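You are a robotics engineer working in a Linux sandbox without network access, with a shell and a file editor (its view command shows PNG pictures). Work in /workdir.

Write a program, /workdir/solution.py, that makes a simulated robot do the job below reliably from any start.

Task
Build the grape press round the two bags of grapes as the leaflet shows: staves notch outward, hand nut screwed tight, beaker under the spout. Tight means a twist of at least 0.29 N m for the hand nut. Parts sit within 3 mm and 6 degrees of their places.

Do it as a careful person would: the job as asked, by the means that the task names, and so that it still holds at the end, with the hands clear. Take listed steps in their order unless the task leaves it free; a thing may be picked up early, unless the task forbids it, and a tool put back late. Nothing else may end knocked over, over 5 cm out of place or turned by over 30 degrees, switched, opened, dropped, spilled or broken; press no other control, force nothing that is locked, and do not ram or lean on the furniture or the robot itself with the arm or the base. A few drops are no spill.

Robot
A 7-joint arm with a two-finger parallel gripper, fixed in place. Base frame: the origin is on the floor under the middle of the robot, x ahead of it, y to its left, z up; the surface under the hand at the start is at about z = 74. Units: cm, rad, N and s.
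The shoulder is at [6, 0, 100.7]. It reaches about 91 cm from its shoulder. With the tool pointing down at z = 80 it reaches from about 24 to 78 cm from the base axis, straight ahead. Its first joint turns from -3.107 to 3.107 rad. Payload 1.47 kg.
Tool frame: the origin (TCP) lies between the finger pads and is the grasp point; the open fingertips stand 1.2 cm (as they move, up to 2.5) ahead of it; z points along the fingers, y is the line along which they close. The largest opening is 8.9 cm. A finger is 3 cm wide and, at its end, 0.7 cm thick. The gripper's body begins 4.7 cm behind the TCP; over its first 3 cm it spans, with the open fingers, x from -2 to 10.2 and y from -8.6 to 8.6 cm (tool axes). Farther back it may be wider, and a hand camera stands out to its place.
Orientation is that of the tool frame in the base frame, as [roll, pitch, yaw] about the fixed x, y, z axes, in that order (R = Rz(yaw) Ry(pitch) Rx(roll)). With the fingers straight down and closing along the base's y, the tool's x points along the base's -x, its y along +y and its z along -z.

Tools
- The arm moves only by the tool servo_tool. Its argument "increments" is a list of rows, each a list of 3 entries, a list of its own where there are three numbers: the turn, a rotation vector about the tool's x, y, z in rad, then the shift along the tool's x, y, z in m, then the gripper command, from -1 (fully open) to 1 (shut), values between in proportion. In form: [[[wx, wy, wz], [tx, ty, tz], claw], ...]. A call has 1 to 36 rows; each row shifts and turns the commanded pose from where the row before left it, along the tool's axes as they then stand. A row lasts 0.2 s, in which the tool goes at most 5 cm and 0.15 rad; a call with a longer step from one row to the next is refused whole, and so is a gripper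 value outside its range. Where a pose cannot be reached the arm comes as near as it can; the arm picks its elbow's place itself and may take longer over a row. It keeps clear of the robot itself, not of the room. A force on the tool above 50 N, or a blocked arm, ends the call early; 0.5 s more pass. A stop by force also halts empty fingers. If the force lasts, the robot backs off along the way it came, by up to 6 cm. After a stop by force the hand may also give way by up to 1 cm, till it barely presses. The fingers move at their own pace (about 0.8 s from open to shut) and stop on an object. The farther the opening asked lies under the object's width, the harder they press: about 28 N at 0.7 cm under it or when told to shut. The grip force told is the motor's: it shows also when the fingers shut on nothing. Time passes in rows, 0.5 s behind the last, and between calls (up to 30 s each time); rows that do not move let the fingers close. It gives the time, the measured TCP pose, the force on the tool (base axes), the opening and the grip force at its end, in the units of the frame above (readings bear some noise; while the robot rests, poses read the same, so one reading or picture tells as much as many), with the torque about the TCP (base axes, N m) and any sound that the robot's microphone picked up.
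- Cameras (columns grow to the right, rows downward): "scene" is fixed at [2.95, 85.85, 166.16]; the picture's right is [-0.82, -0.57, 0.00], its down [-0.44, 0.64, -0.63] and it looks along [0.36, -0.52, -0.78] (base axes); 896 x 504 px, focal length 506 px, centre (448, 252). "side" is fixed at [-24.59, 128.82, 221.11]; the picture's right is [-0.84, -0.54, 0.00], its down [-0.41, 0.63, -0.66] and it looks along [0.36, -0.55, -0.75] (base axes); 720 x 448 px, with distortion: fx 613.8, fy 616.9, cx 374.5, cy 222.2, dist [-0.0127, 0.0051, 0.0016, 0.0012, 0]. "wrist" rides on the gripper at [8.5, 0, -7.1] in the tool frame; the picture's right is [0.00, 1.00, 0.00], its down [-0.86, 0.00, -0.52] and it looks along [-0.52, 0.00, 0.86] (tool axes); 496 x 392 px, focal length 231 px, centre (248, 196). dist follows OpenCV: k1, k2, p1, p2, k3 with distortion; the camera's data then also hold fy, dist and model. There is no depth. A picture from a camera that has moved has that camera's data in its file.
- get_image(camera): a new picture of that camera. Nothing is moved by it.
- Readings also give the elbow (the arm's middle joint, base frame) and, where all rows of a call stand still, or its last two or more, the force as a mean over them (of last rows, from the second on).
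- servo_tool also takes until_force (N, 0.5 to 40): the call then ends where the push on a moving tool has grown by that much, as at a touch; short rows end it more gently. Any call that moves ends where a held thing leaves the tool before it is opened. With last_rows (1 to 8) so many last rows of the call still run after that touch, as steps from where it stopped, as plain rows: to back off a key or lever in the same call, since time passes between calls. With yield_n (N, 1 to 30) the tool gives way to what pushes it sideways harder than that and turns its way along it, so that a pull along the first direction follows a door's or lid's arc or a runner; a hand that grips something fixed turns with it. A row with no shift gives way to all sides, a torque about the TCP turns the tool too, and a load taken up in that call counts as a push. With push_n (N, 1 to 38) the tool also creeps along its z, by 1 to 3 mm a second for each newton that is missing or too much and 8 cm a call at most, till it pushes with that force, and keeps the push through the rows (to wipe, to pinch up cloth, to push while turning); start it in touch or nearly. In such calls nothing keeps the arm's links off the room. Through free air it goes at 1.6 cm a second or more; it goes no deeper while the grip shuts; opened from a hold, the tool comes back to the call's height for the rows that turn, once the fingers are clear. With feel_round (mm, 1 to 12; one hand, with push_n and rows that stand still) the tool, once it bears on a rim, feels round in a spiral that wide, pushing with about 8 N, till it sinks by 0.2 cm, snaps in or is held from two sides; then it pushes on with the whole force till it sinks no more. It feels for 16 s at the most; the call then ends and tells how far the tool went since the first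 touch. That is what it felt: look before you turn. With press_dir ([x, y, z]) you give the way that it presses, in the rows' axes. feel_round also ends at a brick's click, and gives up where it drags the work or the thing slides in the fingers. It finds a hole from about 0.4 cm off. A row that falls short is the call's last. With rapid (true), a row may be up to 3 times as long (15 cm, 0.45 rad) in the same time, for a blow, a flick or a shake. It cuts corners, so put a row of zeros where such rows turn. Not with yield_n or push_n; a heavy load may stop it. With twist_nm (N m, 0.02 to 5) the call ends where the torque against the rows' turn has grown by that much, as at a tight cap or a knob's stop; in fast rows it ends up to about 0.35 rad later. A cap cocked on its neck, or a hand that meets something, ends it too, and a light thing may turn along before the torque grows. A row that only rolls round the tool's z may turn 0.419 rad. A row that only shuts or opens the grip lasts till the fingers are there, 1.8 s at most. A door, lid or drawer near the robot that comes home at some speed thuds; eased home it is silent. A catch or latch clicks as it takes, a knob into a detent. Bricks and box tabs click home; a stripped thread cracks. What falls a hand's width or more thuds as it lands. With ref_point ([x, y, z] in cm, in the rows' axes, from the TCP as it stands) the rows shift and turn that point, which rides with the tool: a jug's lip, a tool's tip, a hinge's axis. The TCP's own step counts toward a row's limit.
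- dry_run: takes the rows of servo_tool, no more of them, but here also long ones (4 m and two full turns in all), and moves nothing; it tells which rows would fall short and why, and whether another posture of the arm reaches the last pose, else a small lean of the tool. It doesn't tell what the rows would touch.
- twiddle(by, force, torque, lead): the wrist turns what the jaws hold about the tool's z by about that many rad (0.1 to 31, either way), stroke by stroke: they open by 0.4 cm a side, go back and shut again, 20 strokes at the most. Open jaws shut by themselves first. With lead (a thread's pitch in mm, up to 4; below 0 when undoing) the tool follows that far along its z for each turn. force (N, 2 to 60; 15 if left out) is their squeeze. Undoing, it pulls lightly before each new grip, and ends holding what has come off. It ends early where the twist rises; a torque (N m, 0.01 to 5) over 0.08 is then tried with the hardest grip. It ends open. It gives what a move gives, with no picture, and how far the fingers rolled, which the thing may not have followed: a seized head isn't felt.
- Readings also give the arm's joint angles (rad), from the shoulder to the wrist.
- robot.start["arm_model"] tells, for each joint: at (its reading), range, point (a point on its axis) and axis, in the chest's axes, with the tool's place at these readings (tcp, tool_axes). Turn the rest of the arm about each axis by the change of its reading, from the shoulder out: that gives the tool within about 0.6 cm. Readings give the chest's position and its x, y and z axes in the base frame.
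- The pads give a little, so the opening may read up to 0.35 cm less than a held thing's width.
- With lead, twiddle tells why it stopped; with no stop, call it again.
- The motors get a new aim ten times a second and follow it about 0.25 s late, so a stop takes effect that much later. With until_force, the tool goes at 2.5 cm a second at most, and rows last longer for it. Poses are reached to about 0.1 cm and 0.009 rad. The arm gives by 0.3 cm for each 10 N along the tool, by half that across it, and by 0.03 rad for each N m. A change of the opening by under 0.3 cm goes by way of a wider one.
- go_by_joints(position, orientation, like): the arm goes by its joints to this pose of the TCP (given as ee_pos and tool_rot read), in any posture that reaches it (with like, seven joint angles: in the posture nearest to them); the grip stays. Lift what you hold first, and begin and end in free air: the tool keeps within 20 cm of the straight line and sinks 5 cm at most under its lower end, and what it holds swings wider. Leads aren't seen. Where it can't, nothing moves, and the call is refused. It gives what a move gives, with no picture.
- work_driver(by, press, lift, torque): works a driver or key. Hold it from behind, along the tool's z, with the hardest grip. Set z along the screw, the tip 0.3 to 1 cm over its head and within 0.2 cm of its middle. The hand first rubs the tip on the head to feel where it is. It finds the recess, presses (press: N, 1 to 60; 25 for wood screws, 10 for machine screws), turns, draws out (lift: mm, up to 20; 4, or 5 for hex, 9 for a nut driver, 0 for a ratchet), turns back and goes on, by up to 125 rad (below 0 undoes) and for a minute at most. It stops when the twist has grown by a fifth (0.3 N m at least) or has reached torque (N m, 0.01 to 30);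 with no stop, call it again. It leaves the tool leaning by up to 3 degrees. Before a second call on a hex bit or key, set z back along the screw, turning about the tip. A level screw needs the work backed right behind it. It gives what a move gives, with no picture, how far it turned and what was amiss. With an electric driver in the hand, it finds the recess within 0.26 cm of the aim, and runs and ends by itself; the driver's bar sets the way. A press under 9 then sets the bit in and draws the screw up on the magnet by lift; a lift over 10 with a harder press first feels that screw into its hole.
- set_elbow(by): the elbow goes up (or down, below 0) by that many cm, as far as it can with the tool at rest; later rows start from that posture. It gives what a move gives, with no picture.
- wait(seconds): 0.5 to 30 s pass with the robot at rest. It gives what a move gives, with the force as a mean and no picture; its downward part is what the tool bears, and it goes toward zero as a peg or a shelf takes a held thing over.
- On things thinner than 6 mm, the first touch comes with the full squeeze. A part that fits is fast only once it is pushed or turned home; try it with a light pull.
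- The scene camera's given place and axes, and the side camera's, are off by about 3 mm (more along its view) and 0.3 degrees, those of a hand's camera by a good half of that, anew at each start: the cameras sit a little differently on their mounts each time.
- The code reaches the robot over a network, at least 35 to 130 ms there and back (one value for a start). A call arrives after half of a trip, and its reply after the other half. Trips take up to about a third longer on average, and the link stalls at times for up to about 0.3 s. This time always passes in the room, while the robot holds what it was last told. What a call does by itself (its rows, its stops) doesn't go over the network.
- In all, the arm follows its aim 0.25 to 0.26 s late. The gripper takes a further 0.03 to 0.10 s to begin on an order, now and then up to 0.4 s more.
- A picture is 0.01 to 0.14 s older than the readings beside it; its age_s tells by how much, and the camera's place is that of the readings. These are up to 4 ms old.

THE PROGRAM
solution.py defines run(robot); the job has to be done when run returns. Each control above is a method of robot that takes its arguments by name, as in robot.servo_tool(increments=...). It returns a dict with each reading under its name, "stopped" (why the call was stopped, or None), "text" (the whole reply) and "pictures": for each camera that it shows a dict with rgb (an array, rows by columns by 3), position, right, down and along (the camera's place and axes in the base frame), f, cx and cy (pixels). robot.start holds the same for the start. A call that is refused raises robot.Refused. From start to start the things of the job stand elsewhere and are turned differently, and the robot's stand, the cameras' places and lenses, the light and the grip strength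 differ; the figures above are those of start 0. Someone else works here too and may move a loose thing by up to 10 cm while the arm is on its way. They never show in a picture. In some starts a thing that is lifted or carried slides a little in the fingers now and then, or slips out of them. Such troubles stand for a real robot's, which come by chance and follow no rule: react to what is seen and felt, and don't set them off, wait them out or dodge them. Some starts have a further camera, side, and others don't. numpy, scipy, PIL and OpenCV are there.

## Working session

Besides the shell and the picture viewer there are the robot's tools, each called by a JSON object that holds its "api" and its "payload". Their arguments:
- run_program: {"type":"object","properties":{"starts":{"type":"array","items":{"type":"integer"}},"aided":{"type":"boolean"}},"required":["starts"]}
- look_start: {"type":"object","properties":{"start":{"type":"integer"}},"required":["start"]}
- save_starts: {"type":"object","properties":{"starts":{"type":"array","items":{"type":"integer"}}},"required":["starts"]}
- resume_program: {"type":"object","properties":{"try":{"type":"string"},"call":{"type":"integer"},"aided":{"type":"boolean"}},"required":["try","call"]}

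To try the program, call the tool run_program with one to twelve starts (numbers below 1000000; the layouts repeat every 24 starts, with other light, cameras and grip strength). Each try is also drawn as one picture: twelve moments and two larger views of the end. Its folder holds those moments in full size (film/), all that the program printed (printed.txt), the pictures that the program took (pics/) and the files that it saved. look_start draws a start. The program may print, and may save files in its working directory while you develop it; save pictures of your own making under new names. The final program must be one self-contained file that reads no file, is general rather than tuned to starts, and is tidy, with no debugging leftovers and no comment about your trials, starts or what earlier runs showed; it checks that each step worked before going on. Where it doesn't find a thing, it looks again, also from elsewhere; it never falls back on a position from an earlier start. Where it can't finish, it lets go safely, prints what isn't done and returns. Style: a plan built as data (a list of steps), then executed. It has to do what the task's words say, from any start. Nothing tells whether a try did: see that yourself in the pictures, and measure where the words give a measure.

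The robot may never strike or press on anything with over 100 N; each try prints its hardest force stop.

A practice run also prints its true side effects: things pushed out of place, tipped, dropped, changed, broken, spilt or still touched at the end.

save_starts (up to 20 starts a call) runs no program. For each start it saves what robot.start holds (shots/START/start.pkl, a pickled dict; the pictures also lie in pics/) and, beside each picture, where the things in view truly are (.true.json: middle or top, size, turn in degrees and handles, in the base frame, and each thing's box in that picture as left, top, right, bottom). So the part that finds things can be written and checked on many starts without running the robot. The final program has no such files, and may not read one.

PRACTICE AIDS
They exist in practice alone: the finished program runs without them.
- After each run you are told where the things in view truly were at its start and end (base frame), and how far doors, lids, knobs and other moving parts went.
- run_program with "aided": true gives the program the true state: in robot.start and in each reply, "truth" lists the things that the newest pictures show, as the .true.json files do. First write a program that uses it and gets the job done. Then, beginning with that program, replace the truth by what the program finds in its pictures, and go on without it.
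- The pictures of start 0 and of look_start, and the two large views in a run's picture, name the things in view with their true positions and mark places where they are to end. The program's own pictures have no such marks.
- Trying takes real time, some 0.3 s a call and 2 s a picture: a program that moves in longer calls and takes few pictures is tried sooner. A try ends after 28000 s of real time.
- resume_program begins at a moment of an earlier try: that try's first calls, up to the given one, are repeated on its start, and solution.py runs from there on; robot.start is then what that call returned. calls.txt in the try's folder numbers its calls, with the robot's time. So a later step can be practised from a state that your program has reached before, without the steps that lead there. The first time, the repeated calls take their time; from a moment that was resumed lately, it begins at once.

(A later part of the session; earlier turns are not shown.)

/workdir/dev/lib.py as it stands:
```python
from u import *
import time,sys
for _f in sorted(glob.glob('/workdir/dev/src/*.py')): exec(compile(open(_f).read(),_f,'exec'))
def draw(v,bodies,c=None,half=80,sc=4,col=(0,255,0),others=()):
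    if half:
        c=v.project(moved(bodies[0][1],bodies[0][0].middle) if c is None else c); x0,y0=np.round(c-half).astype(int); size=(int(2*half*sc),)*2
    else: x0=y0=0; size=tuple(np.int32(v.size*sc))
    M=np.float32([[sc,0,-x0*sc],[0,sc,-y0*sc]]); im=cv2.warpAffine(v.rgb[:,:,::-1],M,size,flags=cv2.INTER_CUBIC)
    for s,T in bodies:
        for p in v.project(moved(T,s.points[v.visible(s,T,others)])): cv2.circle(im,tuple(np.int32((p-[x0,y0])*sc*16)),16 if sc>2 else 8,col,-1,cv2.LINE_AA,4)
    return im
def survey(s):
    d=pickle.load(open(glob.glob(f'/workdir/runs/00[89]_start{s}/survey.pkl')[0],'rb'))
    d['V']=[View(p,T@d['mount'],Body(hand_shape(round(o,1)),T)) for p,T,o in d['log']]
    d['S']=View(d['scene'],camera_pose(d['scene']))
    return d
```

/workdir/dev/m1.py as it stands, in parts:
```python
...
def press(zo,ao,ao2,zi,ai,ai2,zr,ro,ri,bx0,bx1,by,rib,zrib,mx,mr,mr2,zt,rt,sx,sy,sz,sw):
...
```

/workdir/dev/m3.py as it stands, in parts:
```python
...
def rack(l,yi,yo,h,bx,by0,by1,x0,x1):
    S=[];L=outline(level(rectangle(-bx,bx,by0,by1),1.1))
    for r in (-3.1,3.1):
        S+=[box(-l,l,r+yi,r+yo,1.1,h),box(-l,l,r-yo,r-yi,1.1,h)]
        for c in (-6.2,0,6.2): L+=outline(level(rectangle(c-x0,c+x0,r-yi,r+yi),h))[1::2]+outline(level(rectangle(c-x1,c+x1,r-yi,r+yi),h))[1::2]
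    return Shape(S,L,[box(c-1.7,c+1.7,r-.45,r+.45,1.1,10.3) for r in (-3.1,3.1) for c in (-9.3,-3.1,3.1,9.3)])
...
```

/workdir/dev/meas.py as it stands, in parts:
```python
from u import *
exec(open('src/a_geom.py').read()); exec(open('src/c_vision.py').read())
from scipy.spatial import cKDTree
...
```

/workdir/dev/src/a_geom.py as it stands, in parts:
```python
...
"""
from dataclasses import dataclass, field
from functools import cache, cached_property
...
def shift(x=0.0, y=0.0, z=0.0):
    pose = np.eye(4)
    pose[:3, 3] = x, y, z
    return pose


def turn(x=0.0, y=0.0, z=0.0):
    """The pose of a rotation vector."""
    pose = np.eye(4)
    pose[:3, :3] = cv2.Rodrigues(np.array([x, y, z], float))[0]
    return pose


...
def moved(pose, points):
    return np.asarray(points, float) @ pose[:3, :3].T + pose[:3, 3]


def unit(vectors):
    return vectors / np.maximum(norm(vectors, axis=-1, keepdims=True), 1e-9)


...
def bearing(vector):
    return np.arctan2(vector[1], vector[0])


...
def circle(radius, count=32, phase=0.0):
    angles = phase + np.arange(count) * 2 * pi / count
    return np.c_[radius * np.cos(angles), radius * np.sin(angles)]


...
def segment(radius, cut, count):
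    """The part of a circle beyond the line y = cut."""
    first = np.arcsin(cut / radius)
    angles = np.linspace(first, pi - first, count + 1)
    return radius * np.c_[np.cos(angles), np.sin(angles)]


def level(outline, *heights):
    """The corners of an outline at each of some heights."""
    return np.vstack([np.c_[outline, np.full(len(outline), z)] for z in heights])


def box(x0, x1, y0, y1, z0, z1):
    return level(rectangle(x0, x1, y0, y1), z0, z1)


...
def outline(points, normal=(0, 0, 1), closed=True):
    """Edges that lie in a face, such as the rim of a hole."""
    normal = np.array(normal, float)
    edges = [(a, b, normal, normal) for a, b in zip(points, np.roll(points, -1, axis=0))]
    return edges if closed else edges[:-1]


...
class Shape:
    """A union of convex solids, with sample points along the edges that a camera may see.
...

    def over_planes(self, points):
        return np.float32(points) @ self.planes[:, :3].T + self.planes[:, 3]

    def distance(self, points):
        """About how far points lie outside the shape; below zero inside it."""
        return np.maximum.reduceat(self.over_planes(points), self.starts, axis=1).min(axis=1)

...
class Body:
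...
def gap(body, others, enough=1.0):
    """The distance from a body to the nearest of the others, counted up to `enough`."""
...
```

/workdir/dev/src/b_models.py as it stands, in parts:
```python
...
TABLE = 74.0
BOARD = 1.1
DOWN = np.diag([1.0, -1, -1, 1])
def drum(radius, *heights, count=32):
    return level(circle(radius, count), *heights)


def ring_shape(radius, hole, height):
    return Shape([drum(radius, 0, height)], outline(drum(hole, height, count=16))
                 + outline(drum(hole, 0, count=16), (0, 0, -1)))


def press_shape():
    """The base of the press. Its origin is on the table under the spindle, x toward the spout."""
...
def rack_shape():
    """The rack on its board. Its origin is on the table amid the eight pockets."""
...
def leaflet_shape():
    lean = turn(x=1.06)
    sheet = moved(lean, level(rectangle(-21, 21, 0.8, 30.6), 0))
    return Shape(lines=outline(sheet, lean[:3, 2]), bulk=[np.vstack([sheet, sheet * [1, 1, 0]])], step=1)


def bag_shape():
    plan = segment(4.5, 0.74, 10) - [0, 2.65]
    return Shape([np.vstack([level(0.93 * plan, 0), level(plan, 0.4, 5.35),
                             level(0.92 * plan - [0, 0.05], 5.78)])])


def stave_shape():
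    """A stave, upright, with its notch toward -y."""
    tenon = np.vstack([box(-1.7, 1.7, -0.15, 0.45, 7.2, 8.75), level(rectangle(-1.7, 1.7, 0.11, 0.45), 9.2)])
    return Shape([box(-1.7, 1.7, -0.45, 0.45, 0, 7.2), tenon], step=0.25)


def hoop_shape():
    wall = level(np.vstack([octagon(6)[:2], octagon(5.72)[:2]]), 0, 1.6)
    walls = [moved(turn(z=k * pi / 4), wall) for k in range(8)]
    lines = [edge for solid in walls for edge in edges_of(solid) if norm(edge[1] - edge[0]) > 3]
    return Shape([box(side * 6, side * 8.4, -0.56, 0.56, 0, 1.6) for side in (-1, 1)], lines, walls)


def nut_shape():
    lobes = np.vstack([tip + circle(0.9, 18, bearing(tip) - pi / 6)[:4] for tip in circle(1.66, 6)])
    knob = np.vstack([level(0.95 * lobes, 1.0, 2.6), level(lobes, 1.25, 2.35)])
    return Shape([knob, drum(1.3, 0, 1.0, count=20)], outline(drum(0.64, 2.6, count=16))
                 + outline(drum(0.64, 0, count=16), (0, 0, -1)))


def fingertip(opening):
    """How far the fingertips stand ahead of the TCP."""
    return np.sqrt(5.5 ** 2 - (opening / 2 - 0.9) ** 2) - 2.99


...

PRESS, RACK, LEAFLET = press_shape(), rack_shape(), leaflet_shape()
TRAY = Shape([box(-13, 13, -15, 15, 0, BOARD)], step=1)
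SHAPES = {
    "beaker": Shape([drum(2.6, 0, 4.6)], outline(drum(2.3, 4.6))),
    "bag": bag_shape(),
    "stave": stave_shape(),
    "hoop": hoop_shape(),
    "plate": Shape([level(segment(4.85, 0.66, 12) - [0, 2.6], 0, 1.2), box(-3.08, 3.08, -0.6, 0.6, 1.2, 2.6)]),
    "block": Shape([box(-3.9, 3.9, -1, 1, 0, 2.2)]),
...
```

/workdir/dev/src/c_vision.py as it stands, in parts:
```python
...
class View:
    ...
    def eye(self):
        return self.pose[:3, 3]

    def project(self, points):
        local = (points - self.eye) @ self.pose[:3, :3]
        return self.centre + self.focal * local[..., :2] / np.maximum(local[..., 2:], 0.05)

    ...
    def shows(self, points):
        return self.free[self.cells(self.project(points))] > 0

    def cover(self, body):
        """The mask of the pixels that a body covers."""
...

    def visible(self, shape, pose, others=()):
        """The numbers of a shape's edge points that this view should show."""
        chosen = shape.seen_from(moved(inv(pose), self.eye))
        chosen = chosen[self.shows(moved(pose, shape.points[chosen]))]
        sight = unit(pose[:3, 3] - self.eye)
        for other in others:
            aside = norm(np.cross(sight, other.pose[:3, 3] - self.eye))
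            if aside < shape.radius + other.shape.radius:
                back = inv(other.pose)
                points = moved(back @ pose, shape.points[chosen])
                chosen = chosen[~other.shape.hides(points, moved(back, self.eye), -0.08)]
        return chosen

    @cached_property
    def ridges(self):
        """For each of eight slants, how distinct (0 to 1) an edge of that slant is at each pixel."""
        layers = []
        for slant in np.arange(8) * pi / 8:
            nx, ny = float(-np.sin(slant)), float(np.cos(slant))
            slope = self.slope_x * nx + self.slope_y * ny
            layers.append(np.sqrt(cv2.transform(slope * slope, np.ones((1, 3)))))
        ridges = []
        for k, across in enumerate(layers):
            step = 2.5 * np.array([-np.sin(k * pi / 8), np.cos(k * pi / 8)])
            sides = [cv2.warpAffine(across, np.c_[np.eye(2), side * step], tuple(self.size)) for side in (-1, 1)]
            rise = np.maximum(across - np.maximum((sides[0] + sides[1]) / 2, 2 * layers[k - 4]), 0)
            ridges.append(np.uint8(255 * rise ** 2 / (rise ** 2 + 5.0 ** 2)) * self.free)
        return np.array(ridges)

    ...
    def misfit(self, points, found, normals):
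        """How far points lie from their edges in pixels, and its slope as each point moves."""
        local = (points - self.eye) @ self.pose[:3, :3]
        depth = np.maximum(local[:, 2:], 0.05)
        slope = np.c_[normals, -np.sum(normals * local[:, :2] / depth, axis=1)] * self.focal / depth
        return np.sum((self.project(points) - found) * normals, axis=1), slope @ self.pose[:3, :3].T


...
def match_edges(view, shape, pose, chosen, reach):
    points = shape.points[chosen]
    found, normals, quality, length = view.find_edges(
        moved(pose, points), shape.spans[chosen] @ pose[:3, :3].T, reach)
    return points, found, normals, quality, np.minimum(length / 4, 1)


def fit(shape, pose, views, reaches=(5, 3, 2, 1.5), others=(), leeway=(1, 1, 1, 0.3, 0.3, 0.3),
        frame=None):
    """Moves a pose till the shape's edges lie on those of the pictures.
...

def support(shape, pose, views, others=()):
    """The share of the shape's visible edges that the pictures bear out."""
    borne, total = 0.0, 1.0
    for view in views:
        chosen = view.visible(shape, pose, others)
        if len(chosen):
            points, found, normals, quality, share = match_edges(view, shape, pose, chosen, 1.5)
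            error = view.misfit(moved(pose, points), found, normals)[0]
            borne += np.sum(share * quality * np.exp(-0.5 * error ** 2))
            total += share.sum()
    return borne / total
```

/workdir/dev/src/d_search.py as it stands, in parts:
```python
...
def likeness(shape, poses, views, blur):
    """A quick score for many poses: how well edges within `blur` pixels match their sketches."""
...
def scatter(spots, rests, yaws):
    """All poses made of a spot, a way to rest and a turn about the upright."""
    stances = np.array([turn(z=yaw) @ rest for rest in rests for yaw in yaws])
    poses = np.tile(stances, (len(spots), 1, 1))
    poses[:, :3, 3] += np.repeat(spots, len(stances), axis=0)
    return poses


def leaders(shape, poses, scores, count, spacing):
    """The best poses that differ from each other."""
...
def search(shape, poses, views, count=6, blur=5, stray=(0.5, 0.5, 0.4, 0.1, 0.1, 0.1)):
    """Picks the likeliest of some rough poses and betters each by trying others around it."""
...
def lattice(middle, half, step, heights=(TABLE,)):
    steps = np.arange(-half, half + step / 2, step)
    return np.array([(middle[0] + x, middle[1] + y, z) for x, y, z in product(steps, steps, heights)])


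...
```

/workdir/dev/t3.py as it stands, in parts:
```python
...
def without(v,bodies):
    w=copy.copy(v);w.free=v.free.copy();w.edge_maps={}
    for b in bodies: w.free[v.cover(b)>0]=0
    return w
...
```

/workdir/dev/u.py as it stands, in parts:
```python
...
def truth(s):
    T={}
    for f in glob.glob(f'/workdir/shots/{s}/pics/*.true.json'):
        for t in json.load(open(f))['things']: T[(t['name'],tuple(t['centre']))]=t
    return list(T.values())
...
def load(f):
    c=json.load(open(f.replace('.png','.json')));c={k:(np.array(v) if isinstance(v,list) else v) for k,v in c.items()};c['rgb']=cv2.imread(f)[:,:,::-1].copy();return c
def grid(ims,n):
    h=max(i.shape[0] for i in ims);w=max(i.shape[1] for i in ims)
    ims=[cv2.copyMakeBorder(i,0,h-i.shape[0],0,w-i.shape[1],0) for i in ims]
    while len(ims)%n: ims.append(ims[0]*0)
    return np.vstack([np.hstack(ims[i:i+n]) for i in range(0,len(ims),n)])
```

```bash
cd /workdir/dev && python - <<'E'
import re
s=open('src/b_models.py').read()
i=s.index('PRESS, RACK, LEAFLET =')
s=s[:i]+'''PRESS, RACK, LEAFLET = press_shape(), rack_shape(), leaflet_shape()
BOWL = Shape(bulk=PRESS.solids[1:])
TRAY = Shape([box(-13, 13, -15, 15, 0, BOARD)], step=1)
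BALL = Shape(bulk=[np.vstack([drum(6.5, -2.7, 2.7, count=8), drum(2.7, -6.5, 6.5, count=8)])])

# The bench that the press is fixed to, in the press's frame: its front edge and the walls.
BENCH_FRONT, SIDE_WALL, BACK_WALL = -23.0, 67.0, 54.0
'''
open('src/b_models.py','w').write(s)

s=open('src/c_vision.py').read()
i=s.index('def support(')
s=s[:i]+'''def support(shape, pose, views, others=()):
    """The share of the shape's visible edges that the pictures bear out, all slants counting alike."""
    borne, total = 0.0, 1.0
    for view in views:
        chosen = view.visible(shape, pose, others)
        if len(chosen):
            points, found, normals, quality, share = match_edges(view, shape, pose, chosen, 2)
            error = view.misfit(moved(pose, points), found, normals)[0]
            blur = np.hypot(0.9, 0.06 * view.focal / norm(pose[:3, 3] - view.eye))
            good = share * quality * np.exp(-0.5 * (error / blur) ** 2)
            borne += abs(np.linalg.det(normals.T * good @ normals)) ** 0.5
            total += abs(np.linalg.det(normals.T * share @ normals)) ** 0.5
    return borne / total
'''
s=s.replace('''    def visible(self, shape''','''    def without(self, bodies):
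        """The same view with some bodies blanked out."""
        view = copy(self)
        view.ridges, view.free, view.edge_maps = self.ridges, self.free.copy(), {}
        for body in bodies:
            view.free[self.cover(body) > 0] = 0
        return view

    def visible(self, shape''')
s=s.replace('''    @cached_property
    def ridges(self):''','''    @cached_property
    def hues(self):
        """The logarithms of red and blue over green."""
        return np.log((self.smooth[..., ::2] + 8) / (self.smooth[..., 1:2] + 8))

    @cached_property
    def ridges(self):''')
open('src/c_vision.py','w').write(s)
s=open('src/a_geom.py').read()
s=s.replace('from dataclasses','from copy import copy\nfrom dataclasses')
s=s.replace('''    def over_planes(''','''    @cached_property
    def core(self):
        """Points spread evenly through the inside."""
        points = np.random.default_rng(0).uniform(self.low, self.high, (6000, 3))
        depth = -self.distance(points)
        return points[depth > min(0.25, 0.4 * np.median(depth[depth > 0]))]

    def over_planes(''')
open('src/a_geom.py','w').write(s)
E
cat > src/bb_kinds.py <<'E'


# ---------------------------------------------------------------- the kinds of parts

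@dataclass
class Pinch:
    """Two opposite faces for the pads: the point between them, the axis across and the faces' size."""
    middle: tuple
    across: str
    width: float
    length: float
    height: float
    cost: float = 0.0


@dataclass(eq=False)
class Kind:
    """A kind of part. It looks the same after 1 / `folds` of a turn and, if `flips`, upside down.

    `hue` gives the middle and the spread of its colour; `downs` the ways it may lie once fallen.
    """
    name: str
    shape: Shape
    hue: tuple
    pinches: list
    folds: int = 1
    flips: bool = False
    downs: tuple = ()

    @cached_property
    def twins(self):
        height = shift(z=self.shape.middle[2])
        sides = [np.eye(4), height @ turn(y=pi) @ inv(height)][:1 + self.flips]
        return np.array([side @ turn(z=2 * pi * k / self.folds) for side in sides for k in range(self.folds)])

    def nearest_twin(self, pose, goal):
        """The same pose, told in the way that is nearest to a goal."""
        twins = pose @ self.twins
        pose = twins[np.einsum("nij,ij->n", twins[:, :3, :3], goal[:3, :3]).argmax()]
        if self.folds > 2:
            pose = pose @ turn(z=bearing(goal[:3, 0] @ pose[:3, :3]))
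        return pose

    def resting(self, down):
        """The pose in which a direction of the part points down and it lies on the origin."""
        pose = np.eye(4)
        pose[:3, :3] = Rotation.align_vectors([[0, 0, -1]], [unit(np.array(down, float))])[0].as_matrix()
        return shift(*-moved(pose, self.shape.middle)[:2], -Body(self.shape, pose).lowest) @ pose

    @cached_property
    def rests(self):
        return [self.resting(down) for down in ((0, 0, -1), *self.downs)]

    @cached_property
    def grips(self):
        """The ways to hold it: tool poses in its frame, with their widths and costs."""
        rows = [row for pinch in self.pinches for quarter in range(4) for row in self.grips_of(pinch, quarter)]
        return [np.array(column) for column in zip(*rows)]

    def grips_of(self, pinch, quarter):
        """The grips on a pinch from one of its four sides. A large patch near the weight is cheap."""
        facing = {"x": turn(z=pi / 2), "y": np.eye(4), "z": turn(x=pi / 2)}[pinch.across]
        frame = shift(*pinch.middle) @ facing @ turn(y=quarter * pi / 2)
        wide, top = np.roll([pinch.length / 2, pinch.height / 2], quarter)
        steps = np.linspace(-0.95, 0.95, 20)
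        face = np.array([(x * wide, 0, z * top) for x in steps for z in steps])
        bottom = Body(self.shape, inv(frame)).lowest
        weight = moved(inv(frame), self.shape.core.mean(axis=0))
        floors = {max(top - depth, bottom + min(0.12 * (top - bottom) + 0.07, 0.3)) for depth in (1.2, 1.8, 2.5, 3.2)}
        for floor, offset, lean in product(floors, np.linspace(-1, 1, 19) * (wide + 1.2), np.arange(-4, 5) * pi / 12):
            height = floor + 1.5 * abs(np.sin(lean))
            tips = shift(offset - np.tan(lean) * (top - height) / 2, 0, height) @ turn(y=lean) @ DOWN
            x, _, z = moved(inv(tips), face).T
            touched = (np.abs(x) < 1.5) & (z < 0) & (z > -3.6)
            area = touched.mean() * 4 * wide * top
            if area > 0.35:
                patch = face[touched]
                lever = abs(patch[:, 0].mean() - weight[0]) / norm(patch.std(axis=0))
                cost = pinch.cost + 1.5 / area + 0.1 * lever + 0.4 * abs(x[touched].mean())
                for side in (0, pi):
                    yield frame @ tips @ shift(z=-fingertip(pinch.width - 0.3)) @ turn(z=side), pinch.width, cost


GREY, WOOD = (0.1, -0.08, 0.2, 0.2), (0.38, -0.53, 0.22, 0.25)
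BEAKER = Kind("beaker", Shape([drum(2.6, 0, 4.6)], outline(drum(2.3, 4.6))), (0.13, -0.12, 0.25, 0.28),
              [Pinch((0, 0, 2.3), "y", 5.2, 1, 4.6)], 24, downs=((1, 0, 0), (0, 0, 1)))
BAG = Kind("bag", bag_shape(), (0.36, 0.05, 0.33, 0.19), [Pinch((0, -0.03, 2.9), "y", 3.76, 3.2, 5)],
           flips=True, downs=((0, -1, 0), (0, 1, 0)))
STAVE = Kind("stave", stave_shape(), WOOD,
             [Pinch((0, 0.15, 8.1), "y", 0.6, 3.4, 1.6), Pinch((0, 0, 4.6), "x", 3.4, 0.9, 9.2, 1)],
             downs=((0, 1, 0), (0, -1, 0), (1, 0, 0), (-1, 0, 0)))
HOOP = Kind("hoop", hoop_shape(), GREY, [Pinch((7.2, 0, 0.8), "y", 1.12, 2.4, 1.6)], 2, True)
PLATE = Kind("plate", Shape([level(segment(4.85, 0.66, 12) - [0, 2.6], 0, 1.2),
                             box(-3.08, 3.08, -0.6, 0.6, 1.2, 2.6)]), WOOD,
             [Pinch((0, 0, 1.9), "y", 1.2, 6.16, 1.4), Pinch((0, 0, 1.9), "x", 6.16, 1.2, 1.4)],
             downs=((0, -1, 0), (0, 1.4, 1.65), (0, -1.4, 1.34)))
BLOCK = Kind("block", Shape([box(-3.9, 3.9, -1, 1, 0, 2.2)]), (0.2, -0.39, 0.2, 0.22),
             [Pinch((0, 0, 1.1), "y", 2, 7.8, 2.2), Pinch((0, 0, 1.1), "x", 7.8, 2, 2.2)], 2, True, ((0, 1, 0),))
DISC = Kind("disc", ring_shape(2.78, 0.68, 1.2), GREY, [Pinch((0, 0, 0.6), "y", 5.56, 1, 1.2)], 24, True)
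WASHER = Kind("washer", ring_shape(1.5, 0.67, 0.6), (0.3, -0.9, 0.27, 0.42),
              [Pinch((0, 0, 0.3), "y", 3, 1, 0.6)], 24, True)
NUT = Kind("hand nut", nut_shape(), (1.25, -0.14, 0.7, 0.3), [Pinch((0, 0, 1.8), "y", 4.6, 2, 1.4)], 6,
           downs=((0, 0, 1), (0, 1, -0.9)))
E
cat > src/dd_scene.py <<'E'


# ---------------------------------------------------------------- what stands where

STANDING = (1, 1, 0.005, 3e-4, 3e-4, 0.3)
CREDIBLE = 0.42


class Part(Body):
    def __init__(self, kind, pose):
        super().__init__(kind.shape, pose)
        self.kind = kind


def tint(kind, poses, views):
    """For many poses, the share of the part that would have its colour in the pictures."""
    points = (poses[:, :3, :3] @ kind.shape.core[:12].T).swapaxes(1, 2) + poses[:, None, :3, 3]
    good, count = np.zeros(len(poses)), np.zeros(len(poses))
    for view in views:
        cells = view.cells(view.project(points))
        fits = norm((view.hues - np.float32(kind.hue[:2])) / np.float32(kind.hue[2:]), axis=2) < 1
        good += (fits * view.free)[cells].sum(axis=1)
        count += view.free[cells].sum(axis=1)
    return good / (count + 1)


class Scene:
    """The press, the things around it and the parts, as last seen."""

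    def __init__(self, press):
        self.press = press
        self.fixtures = {PRESS: Body(PRESS, press)}
        self.parts = []

    def bodies(self, *left_out):
        return [body for body in (*self.fixtures.values(), *self.parts) if body not in left_out]

    def room(self, points):
        """How far points are from the walls and the table."""
        x, y, z = np.moveaxis(moved(inv(self.press), points), -1, 0)
        return np.minimum(np.minimum(SIDE_WALL - x, BACK_WALL - y), z)

    def clearance(self, body, others, enough=1.0):
        return gap(body, others, min(enough, self.room(moved(body.pose, body.shape.corners)).min()))

    def ground(self, points):
        """The height of the table or the board under each point."""
        probes = np.c_[points[:, :2], np.full(len(points), TABLE + BOARD / 2)]
        on_board = [body.shape.distance(moved(inv(body.pose), probes)) < 0 for body in self.fixtures.values()]
        return TABLE + BOARD * np.any(on_board, axis=0)

    def spots(self, step=1.0):
        """Places all over the bench where a part could lie."""
        spots = moved(self.press, list(product(np.arange(-56, SIDE_WALL, step),
                                               np.arange(BENCH_FRONT - 1, 30, step), [0])))
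        spots[:, 2] = self.ground(spots)
        return spots

    def find_fixture(self, shape, side, views):
        """Seeks the rack, the tray or the leaflet on its side of the press."""
        yaws = bearing(self.press[:, 0]) + np.arange(-0.7, 0.71, 0.05)
        poses = scatter(lattice(moved(self.press, [*side, 0]), 15, 1), [np.eye(4)], yaws)
        others = [self.fixtures[PRESS]]
        poses = [fit(shape, pose, views, others=others, leeway=STANDING)
                 for pose in search(shape, poses, views, 4, stray=(0.4, 0.4, 0, 0, 0, 0.03))]
        scores = [support(shape, pose, views, others) for pose in poses]
        if max(scores) > 0.35:
            self.fixtures[shape] = Body(shape, poses[np.argmax(scores)])
        return max(scores) > 0.35

    def trust(self, kind, pose, views, others):
        """How well edges and colour bear a part out."""
        return support(kind.shape, pose, views, others) * min(1, 0.3 + 1.4 * tint(kind, pose[None], views)[0])

    def settle(self, kind, pose, views, others, reaches=(4, 3, 2, 1.5)):
        """Fits a part's pose, flat on the ground if the pictures allow it. Gives it with its trust."""
        pose = fit(kind.shape, pose, views, reaches, others)
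        trust = self.trust(kind, pose, views, others)
        down = -pose[2, :3]
        flats = np.vstack([-(rest @ kind.twins)[:, 2, :3] for rest in kind.rests])
        flat = pose[:3, :3] @ flats[np.argmax(flats @ down)]
        middle = moved(pose, kind.shape.middle)
        laid = shift(*middle) @ turn(*np.cross(flat, [0, 0, -1])) @ shift(*-middle) @ pose
        drop = self.ground(moved(pose, kind.shape.core[:40])).max() - Body(kind.shape, laid).lowest
        if flat[2] < -0.975 and abs(drop) < 0.5:
            laid = fit(kind.shape, shift(z=drop) @ laid, views, (2, 1.5), others, STANDING)
            laid_trust = self.trust(kind, laid, views, others)
            if laid_trust > 0.93 * trust:
                return laid, laid_trust
        return pose, trust

    def plausible(self, part, others):
        """Whether a part rests on something and goes through nothing."""
        return abs(self.clearance(part, others)) < 0.5

    def candidates(self, kind, spots, views, others, fallen):
        """The parts of a kind that the views seem to show at some spots, each with its trust."""
        rests = kind.rests[:1]
        if fallen:
            tips = [np.eye(4)] + [turn(*axis, 0) for axis in circle(0.35, 6)]
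            rests = [kind.resting(-(tip @ rest)[2, :3]) for rest in kind.rests for tip in tips]
        poses, scores = [], []
        for rest in rests:
            count = 24 * (1 + (kind is HOOP))
            yaws = np.arange(count // (kind.folds if rest[2, 2] > 0.999 else 1)) * 2 * pi / count
            likely = spots if kind is HOOP else spots[tint(kind, scatter(spots, [rest], [0]), views) > 0.2]
            tries = scatter(likely, [rest], yaws)
            score = likeness(kind.shape, tries, views, 4)
            best = np.argsort(-score)[:1500]
            poses.append(tries[best])
            scores.append(score[best] * np.minimum(1, 0.3 + 1.2 * tint(kind, tries[best], views)))
        if not sum(map(len, poses)):
            return []
        poses = leaders(kind.shape, np.vstack(poses), np.hstack(scores), 60, 2)
        found = [self.settle(kind, pose, views, others, (3, 2, 1.5)) for pose in search(kind.shape, poses, views, 10, 4)]
        return [(trust, Part(kind, pose)) for pose, trust in found if trust > CREDIBLE]

    def find_parts(self, wanted, spots, views):
        """Seeks parts of the wanted kinds, upright ones first, and adds them. Gives those found."""
        wanted, found, seen = list(wanted), [], []
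        for fallen, least in ((False, 0.52), (True, CREDIBLE)):
            blanks = [Body(BOWL, self.press), self.fixtures[LEAFLET], *self.parts]
            blanked = [view.without(blanks) for view in views]
            for kind in dict.fromkeys(wanted):
                seen += self.candidates(kind, spots, blanked, self.bodies(), fallen)
            for trust, part in sorted(seen, key=lambda pair: -pair[0]):
                if trust > least and part.kind in wanted and self.plausible(part, self.bodies()) and all(
                        norm(part.middle - other.middle) > 0.8 for other in self.parts):
                    wanted.remove(part.kind)
                    found.append(part)
                    self.parts.append(part)
                    part.seen = trust
        return found

    def pockets(self):
        """The poses of staves that stand in the rack."""
        return [self.fixtures[RACK].pose @ shift(x, y, BOARD) for x in (9.3, 3.1, -3.1, -9.3) for y in (-3.1, 3.1)]

    def find_staves(self, views):
        """Adds the staves that stand in the rack."""
        staves = [Part(STAVE, pose) for pose in self.pockets()]
        for stave in staves:
            others = [*self.fixtures.values(), *(other for other in staves if other is not stave)]
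            ways = [stave.pose, stave.pose @ turn(z=pi)]
            trusts = [self.trust(STAVE, pose, views, others) for pose in ways]
            if max(trusts) > 0.3:
                self.parts.append(Part(STAVE, ways[np.argmax(trusts)]))
                self.parts[-1].seen = trusts
E
cat > t6.py <<'E'
from lib import *
NAME={'juice beaker':'beaker','bag of grapes':'bag','half round plate':'plate','press block':'block','basket stave':'stave','basket hoop':'hoop'}
F=pickle.load(open('fix.pkl','rb'))
for s in map(int,sys.argv[1:]):
    d=survey(s);T=d['press'];V=d['V'];t=time.time();sc=Scene(T)
    for n,sh in (('rack',RACK),('tray',TRAY),('leaf',LEAFLET)): sc.fixtures[sh]=Body(sh,F[s][n])
    sc.find_staves(V);st=np.array([p.seen for p in sc.parts])
    f=sc.find_parts([BEAKER,BAG,BAG,HOOP,PLATE,PLATE,BLOCK,BLOCK,DISC,WASHER,NUT],sc.spots(),V)
    txt=f'{s} st{len(st)} {st[:,0].min():.2f} d{(st[:,0]-st[:,1]).min():.2f} n{len(f)} '
    for p in sorted(f,key=lambda p:p.kind.name):
        e=min([norm(p.middle-t['centre']) for t in truth(s%24) if NAME[t['name']]==p.kind.name]or[0]);tl=np.degrees(np.arccos(min(1,p.pose[2,2])))
        txt+=f'{p.kind.name[:2]}{p.seen*100:.0f}'+(f'E{e:.1f}' if e>.25 else '')+(f't{tl:.0f}' if tl>.5 else '')+' '
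    print(txt,round(time.time()-t),flush=True)
    pickle.dump([(p.kind.name,p.pose) for p in sc.parts],open(f'/tmp/parts{s}.pkl','wb'))
E
cat > par.sh <<'E'
export OMP_NUM_THREADS=1 OPENBLAS_NUM_THREADS=1; python $1 $(seq 24 35) > /tmp/o1 2>&1 & python $1 $(seq 36 47) > /tmp/o2 2>&1; wait; cat /tmp/o1 /tmp/o2
E
sh par.sh t6.py
```

```text
24 st8 0.36 d0.06 n11 ba53 ba45 be64 bl64 bl64 di65 ha63t6 ho57 pl59 pl54 wa61  25
25 st8 0.47 d0.07 n11 ba59t6 ba51t7 be76 bl71 bl71 di87 ha76 ho67 pl76 pl59 wa72  23
26 st8 0.34 d0.03 n11 ba56 ba53 be59E0.5t5 bl68 bl67 di68t12 ha61t42 ho56 pl58 pl52 wa64  22
27 st8 0.43 d0.08 n11 ba56 ba55 be67 bl76 bl70 di86 ha74t38 ho67t9 pl72 pl58 wa85  21
28 st8 0.42 d0.08 n11 ba56 ba56t8 be74 bl82 bl70 di86 ha67 ho72t7 pl77 pl63t21 wa78  16
29 st8 0.43 d0.12 n11 ba52t9 ba51 be75 bl81 bl46 di87 ha65 ho66 pl75 pl70 wa82  35
30 st8 0.41 d0.09 n10 ba52 ba51t6 be63t14 bl78 bl56 di80 ha71t6 ho63 pl63 wa80  37
31 st8 0.39 d0.11 n11 ba64 ba56 be60t19 bl76 bl65 di86 ha76 ho65 pl68 pl58 wa80  16
32 st8 0.44 d0.14 n11 ba55t7 ba54 be75 bl77 bl68 di87 ha79 ho71 pl78 pl77 wa86  18
33 st8 0.49 d0.08 n11 ba57 ba59t115 be75 bl79 bl76t13 di79 ha76t4 ho70 pl71 pl69 wa86  25
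34 st8 0.44 d0.14 n11 ba54t6 ba51t8 be72 bl83 bl77 di73 ha71 ho68 pl67 pl60 wa89  23
35 st8 0.39 d0.08 n11 ba61t4 ba52t7 be63t20 bl72 bl68t8 di75 ha79 ho63 pl71 pl58 wa85  17
36 st8 0.46 d0.09 n11 ba54 ba51E0.3t7 be73 bl83 bl71 di73 ha82 ho72 pl77 pl74 wa84  25
37 st8 0.44 d0.06 n11 ba59t2 ba58 be60t17 bl80 bl77t8 di84 ha79 ho66 pl65 pl62t18 wa79  18
38 st8 0.48 d0.11 n11 ba63 ba60t5 be80 bl77 bl74 di85 ha80 ho73 pl66 pl64 wa84  17
39 st8 0.49 d0.09 n11 ba59 ba59 be78 bl79 bl67 di77 ha82 ho73 pl79 pl75 wa81  23
40 st8 0.42 d0.09 n10 ba55 ba50 be58t3 bl76 bl66 di65 ha62 ho59 pl57 wa65  38
41 st8 0.32 d0.08 n10 ba57t109 ba50t4 be56 bl76t5 bl65 di60t22 ha72 ho55 pl44 wa71  37
42 st8 0.31 d0.04 n11 ba54t2 ba52 be55t180 bl80t3 bl70E0.3t2 di74 ha65t6 ho58 pl65 pl49 wa70t28  57
43 st8 0.37 d0.02 n11 ba53t3 ba45E0.3t5 be60 bl65 bl53 di75 ha63 ho57 pl68 pl59 wa82  23
44 st8 0.50 d0.10 n11 ba65t5 ba49 be70 bl83 bl65 di77 ha77 ho70t7 pl79 pl75 wa87  26
45 st8 0.37 d-0.02 n11 ba52 ba52t6 be64E0.3t16 bl71 bl68 di75t17 ha75t2 ho67 pl67 pl64 wa79  23
46 st8 0.42 d0.03 n11 ba56 ba55t5 be71 bl73 bl67 di75 ha69t40 ho70 pl77 pl73 wa86  24
47 st8 0.42 d0.07 n11 ba62 ba58t7 be66 bl78 bl60 di79t15 ha65 ho65 pl72 pl68 wa74  18
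```

```bash
cd /workdir/dev && cat >> lib.py <<'E'
KINDS={k.name:k for k in (BEAKER,BAG,STAVE,HOOP,PLATE,BLOCK,DISC,WASHER,NUT)}
NAME={'juice beaker':'beaker','bag of grapes':'bag','half round plate':'plate','press block':'block','basket stave':'stave','basket hoop':'hoop'}
def truepose(t):
    k=KINDS[NAME[t['name']]];return k,shift(*t['centre'])@turn(z=np.radians(t['yaw']))@shift(*-k.shape.middle)
def label(im,s): cv2.putText(im,str(s),(2,14),0,.45,(255,255,0)); return im
E
cat > t7.py <<'E'
from lib import *
ims=[]
for s in (30,40,41,33):
    d=survey(s);P=pickle.load(open(f'/tmp/parts{s}.pkl','rb'))
    for t in truth(s%24):
        k,T=truepose(t)
        e=[(norm(moved(p,k.shape.middle)-t['centre']),p) for n,p in P if n==k.name];e,p=min(e,key=lambda a:a[0])
        if e>1 or t['tilt']>40:
            if e<1: T=p
            V=sorted([v for v in d['V'] if v.shows(np.array(t['centre']))],key=lambda v:norm(v.eye-t['centre']))
            T=fit(k.shape,T,V);print(s,t,support(k.shape,T,V),[round(support(k.shape,T,[v]),2) for v in V],tint(k,T[None],V))
            for v in V[:3]: ims+=[label(draw(v,[],c=np.array(t['centre']),half=45,sc=2.6),s),draw(v,[(k.shape,T)],c=np.array(t['centre']),half=45,sc=2.6)]
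cv2.imwrite('../v/a.png',grid(ims,6))
E
python t7.py
```

```text
30 {'name': 'half round plate', 'centre': [14.8, -57.6, 75.8], 'size': [9.6, 4.2, 2.6], 'yaw': 159.0, 'tilt': 12, 'foot_top_z': [73.6, 77.9], 'box': [633, 211, 683, 242]} 0.4304739805264128 [np.float64(0.42), np.float64(0.46), np.float64(0.45), np.float64(0.38), np.float64(0.36)] [0.984]
40 {'name': 'half round plate', 'centre': [30.1, -13.3, 75.3], 'size': [9.6, 4.2, 2.6], 'yaw': 162.0, 'tilt': 0, 'foot_top_z': [74.0, 76.6]} 0.4148471838203778 [np.float64(0.46), np.float64(0.5), np.float64(0.3), np.float64(0.41), np.float64(0.32)] [0.787]
41 {'name': 'bag of grapes', 'centre': [56.8, 1.0, 76.7], 'size': [9.0, 3.8, 5.8], 'yaw': -167.0, 'tilt': 72, 'foot_top_z': [73.8, 79.5], 'box': [467, 159, 510, 193]} 0.562228973535639 [np.float64(0.47), np.float64(0.46), np.float64(0.7), np.float64(0.73), np.float64(0.55), np.float64(0.57), np.float64(0.5), np.float64(0.47), np.float64(0.43)] [0.935]
41 {'name': 'half round plate', 'centre': [75.6, -12.6, 75.3], 'size': [9.6, 4.2, 2.6], 'yaw': -89.0, 'tilt': 0, 'foot_top_z': [74.0, 76.6], 'box': [454, 92, 484, 122]} 0.45282459151619614 [np.float64(0.59), np.float64(0.57), np.float64(0.33), np.float64(0.27), np.float64(0.4), np.float64(0.38)] [0.959]
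33 {'name': 'bag of grapes', 'centre': [45.1, -27.9, 76.7], 'size': [9.0, 3.8, 5.8], 'yaw': -39.0, 'tilt': 66, 'foot_top_z': [73.2, 80.3], 'box': [444, 213, 465, 234]} 0.5826659088168513 [np.float64(0.37), np.float64(0.48), np.float64(0.55), np.float64(0.76), np.float64(0.73), np.float64(0.56), np.float64(0.56), np.float64(0.58), np.float64(0.54)] [0.933]
```

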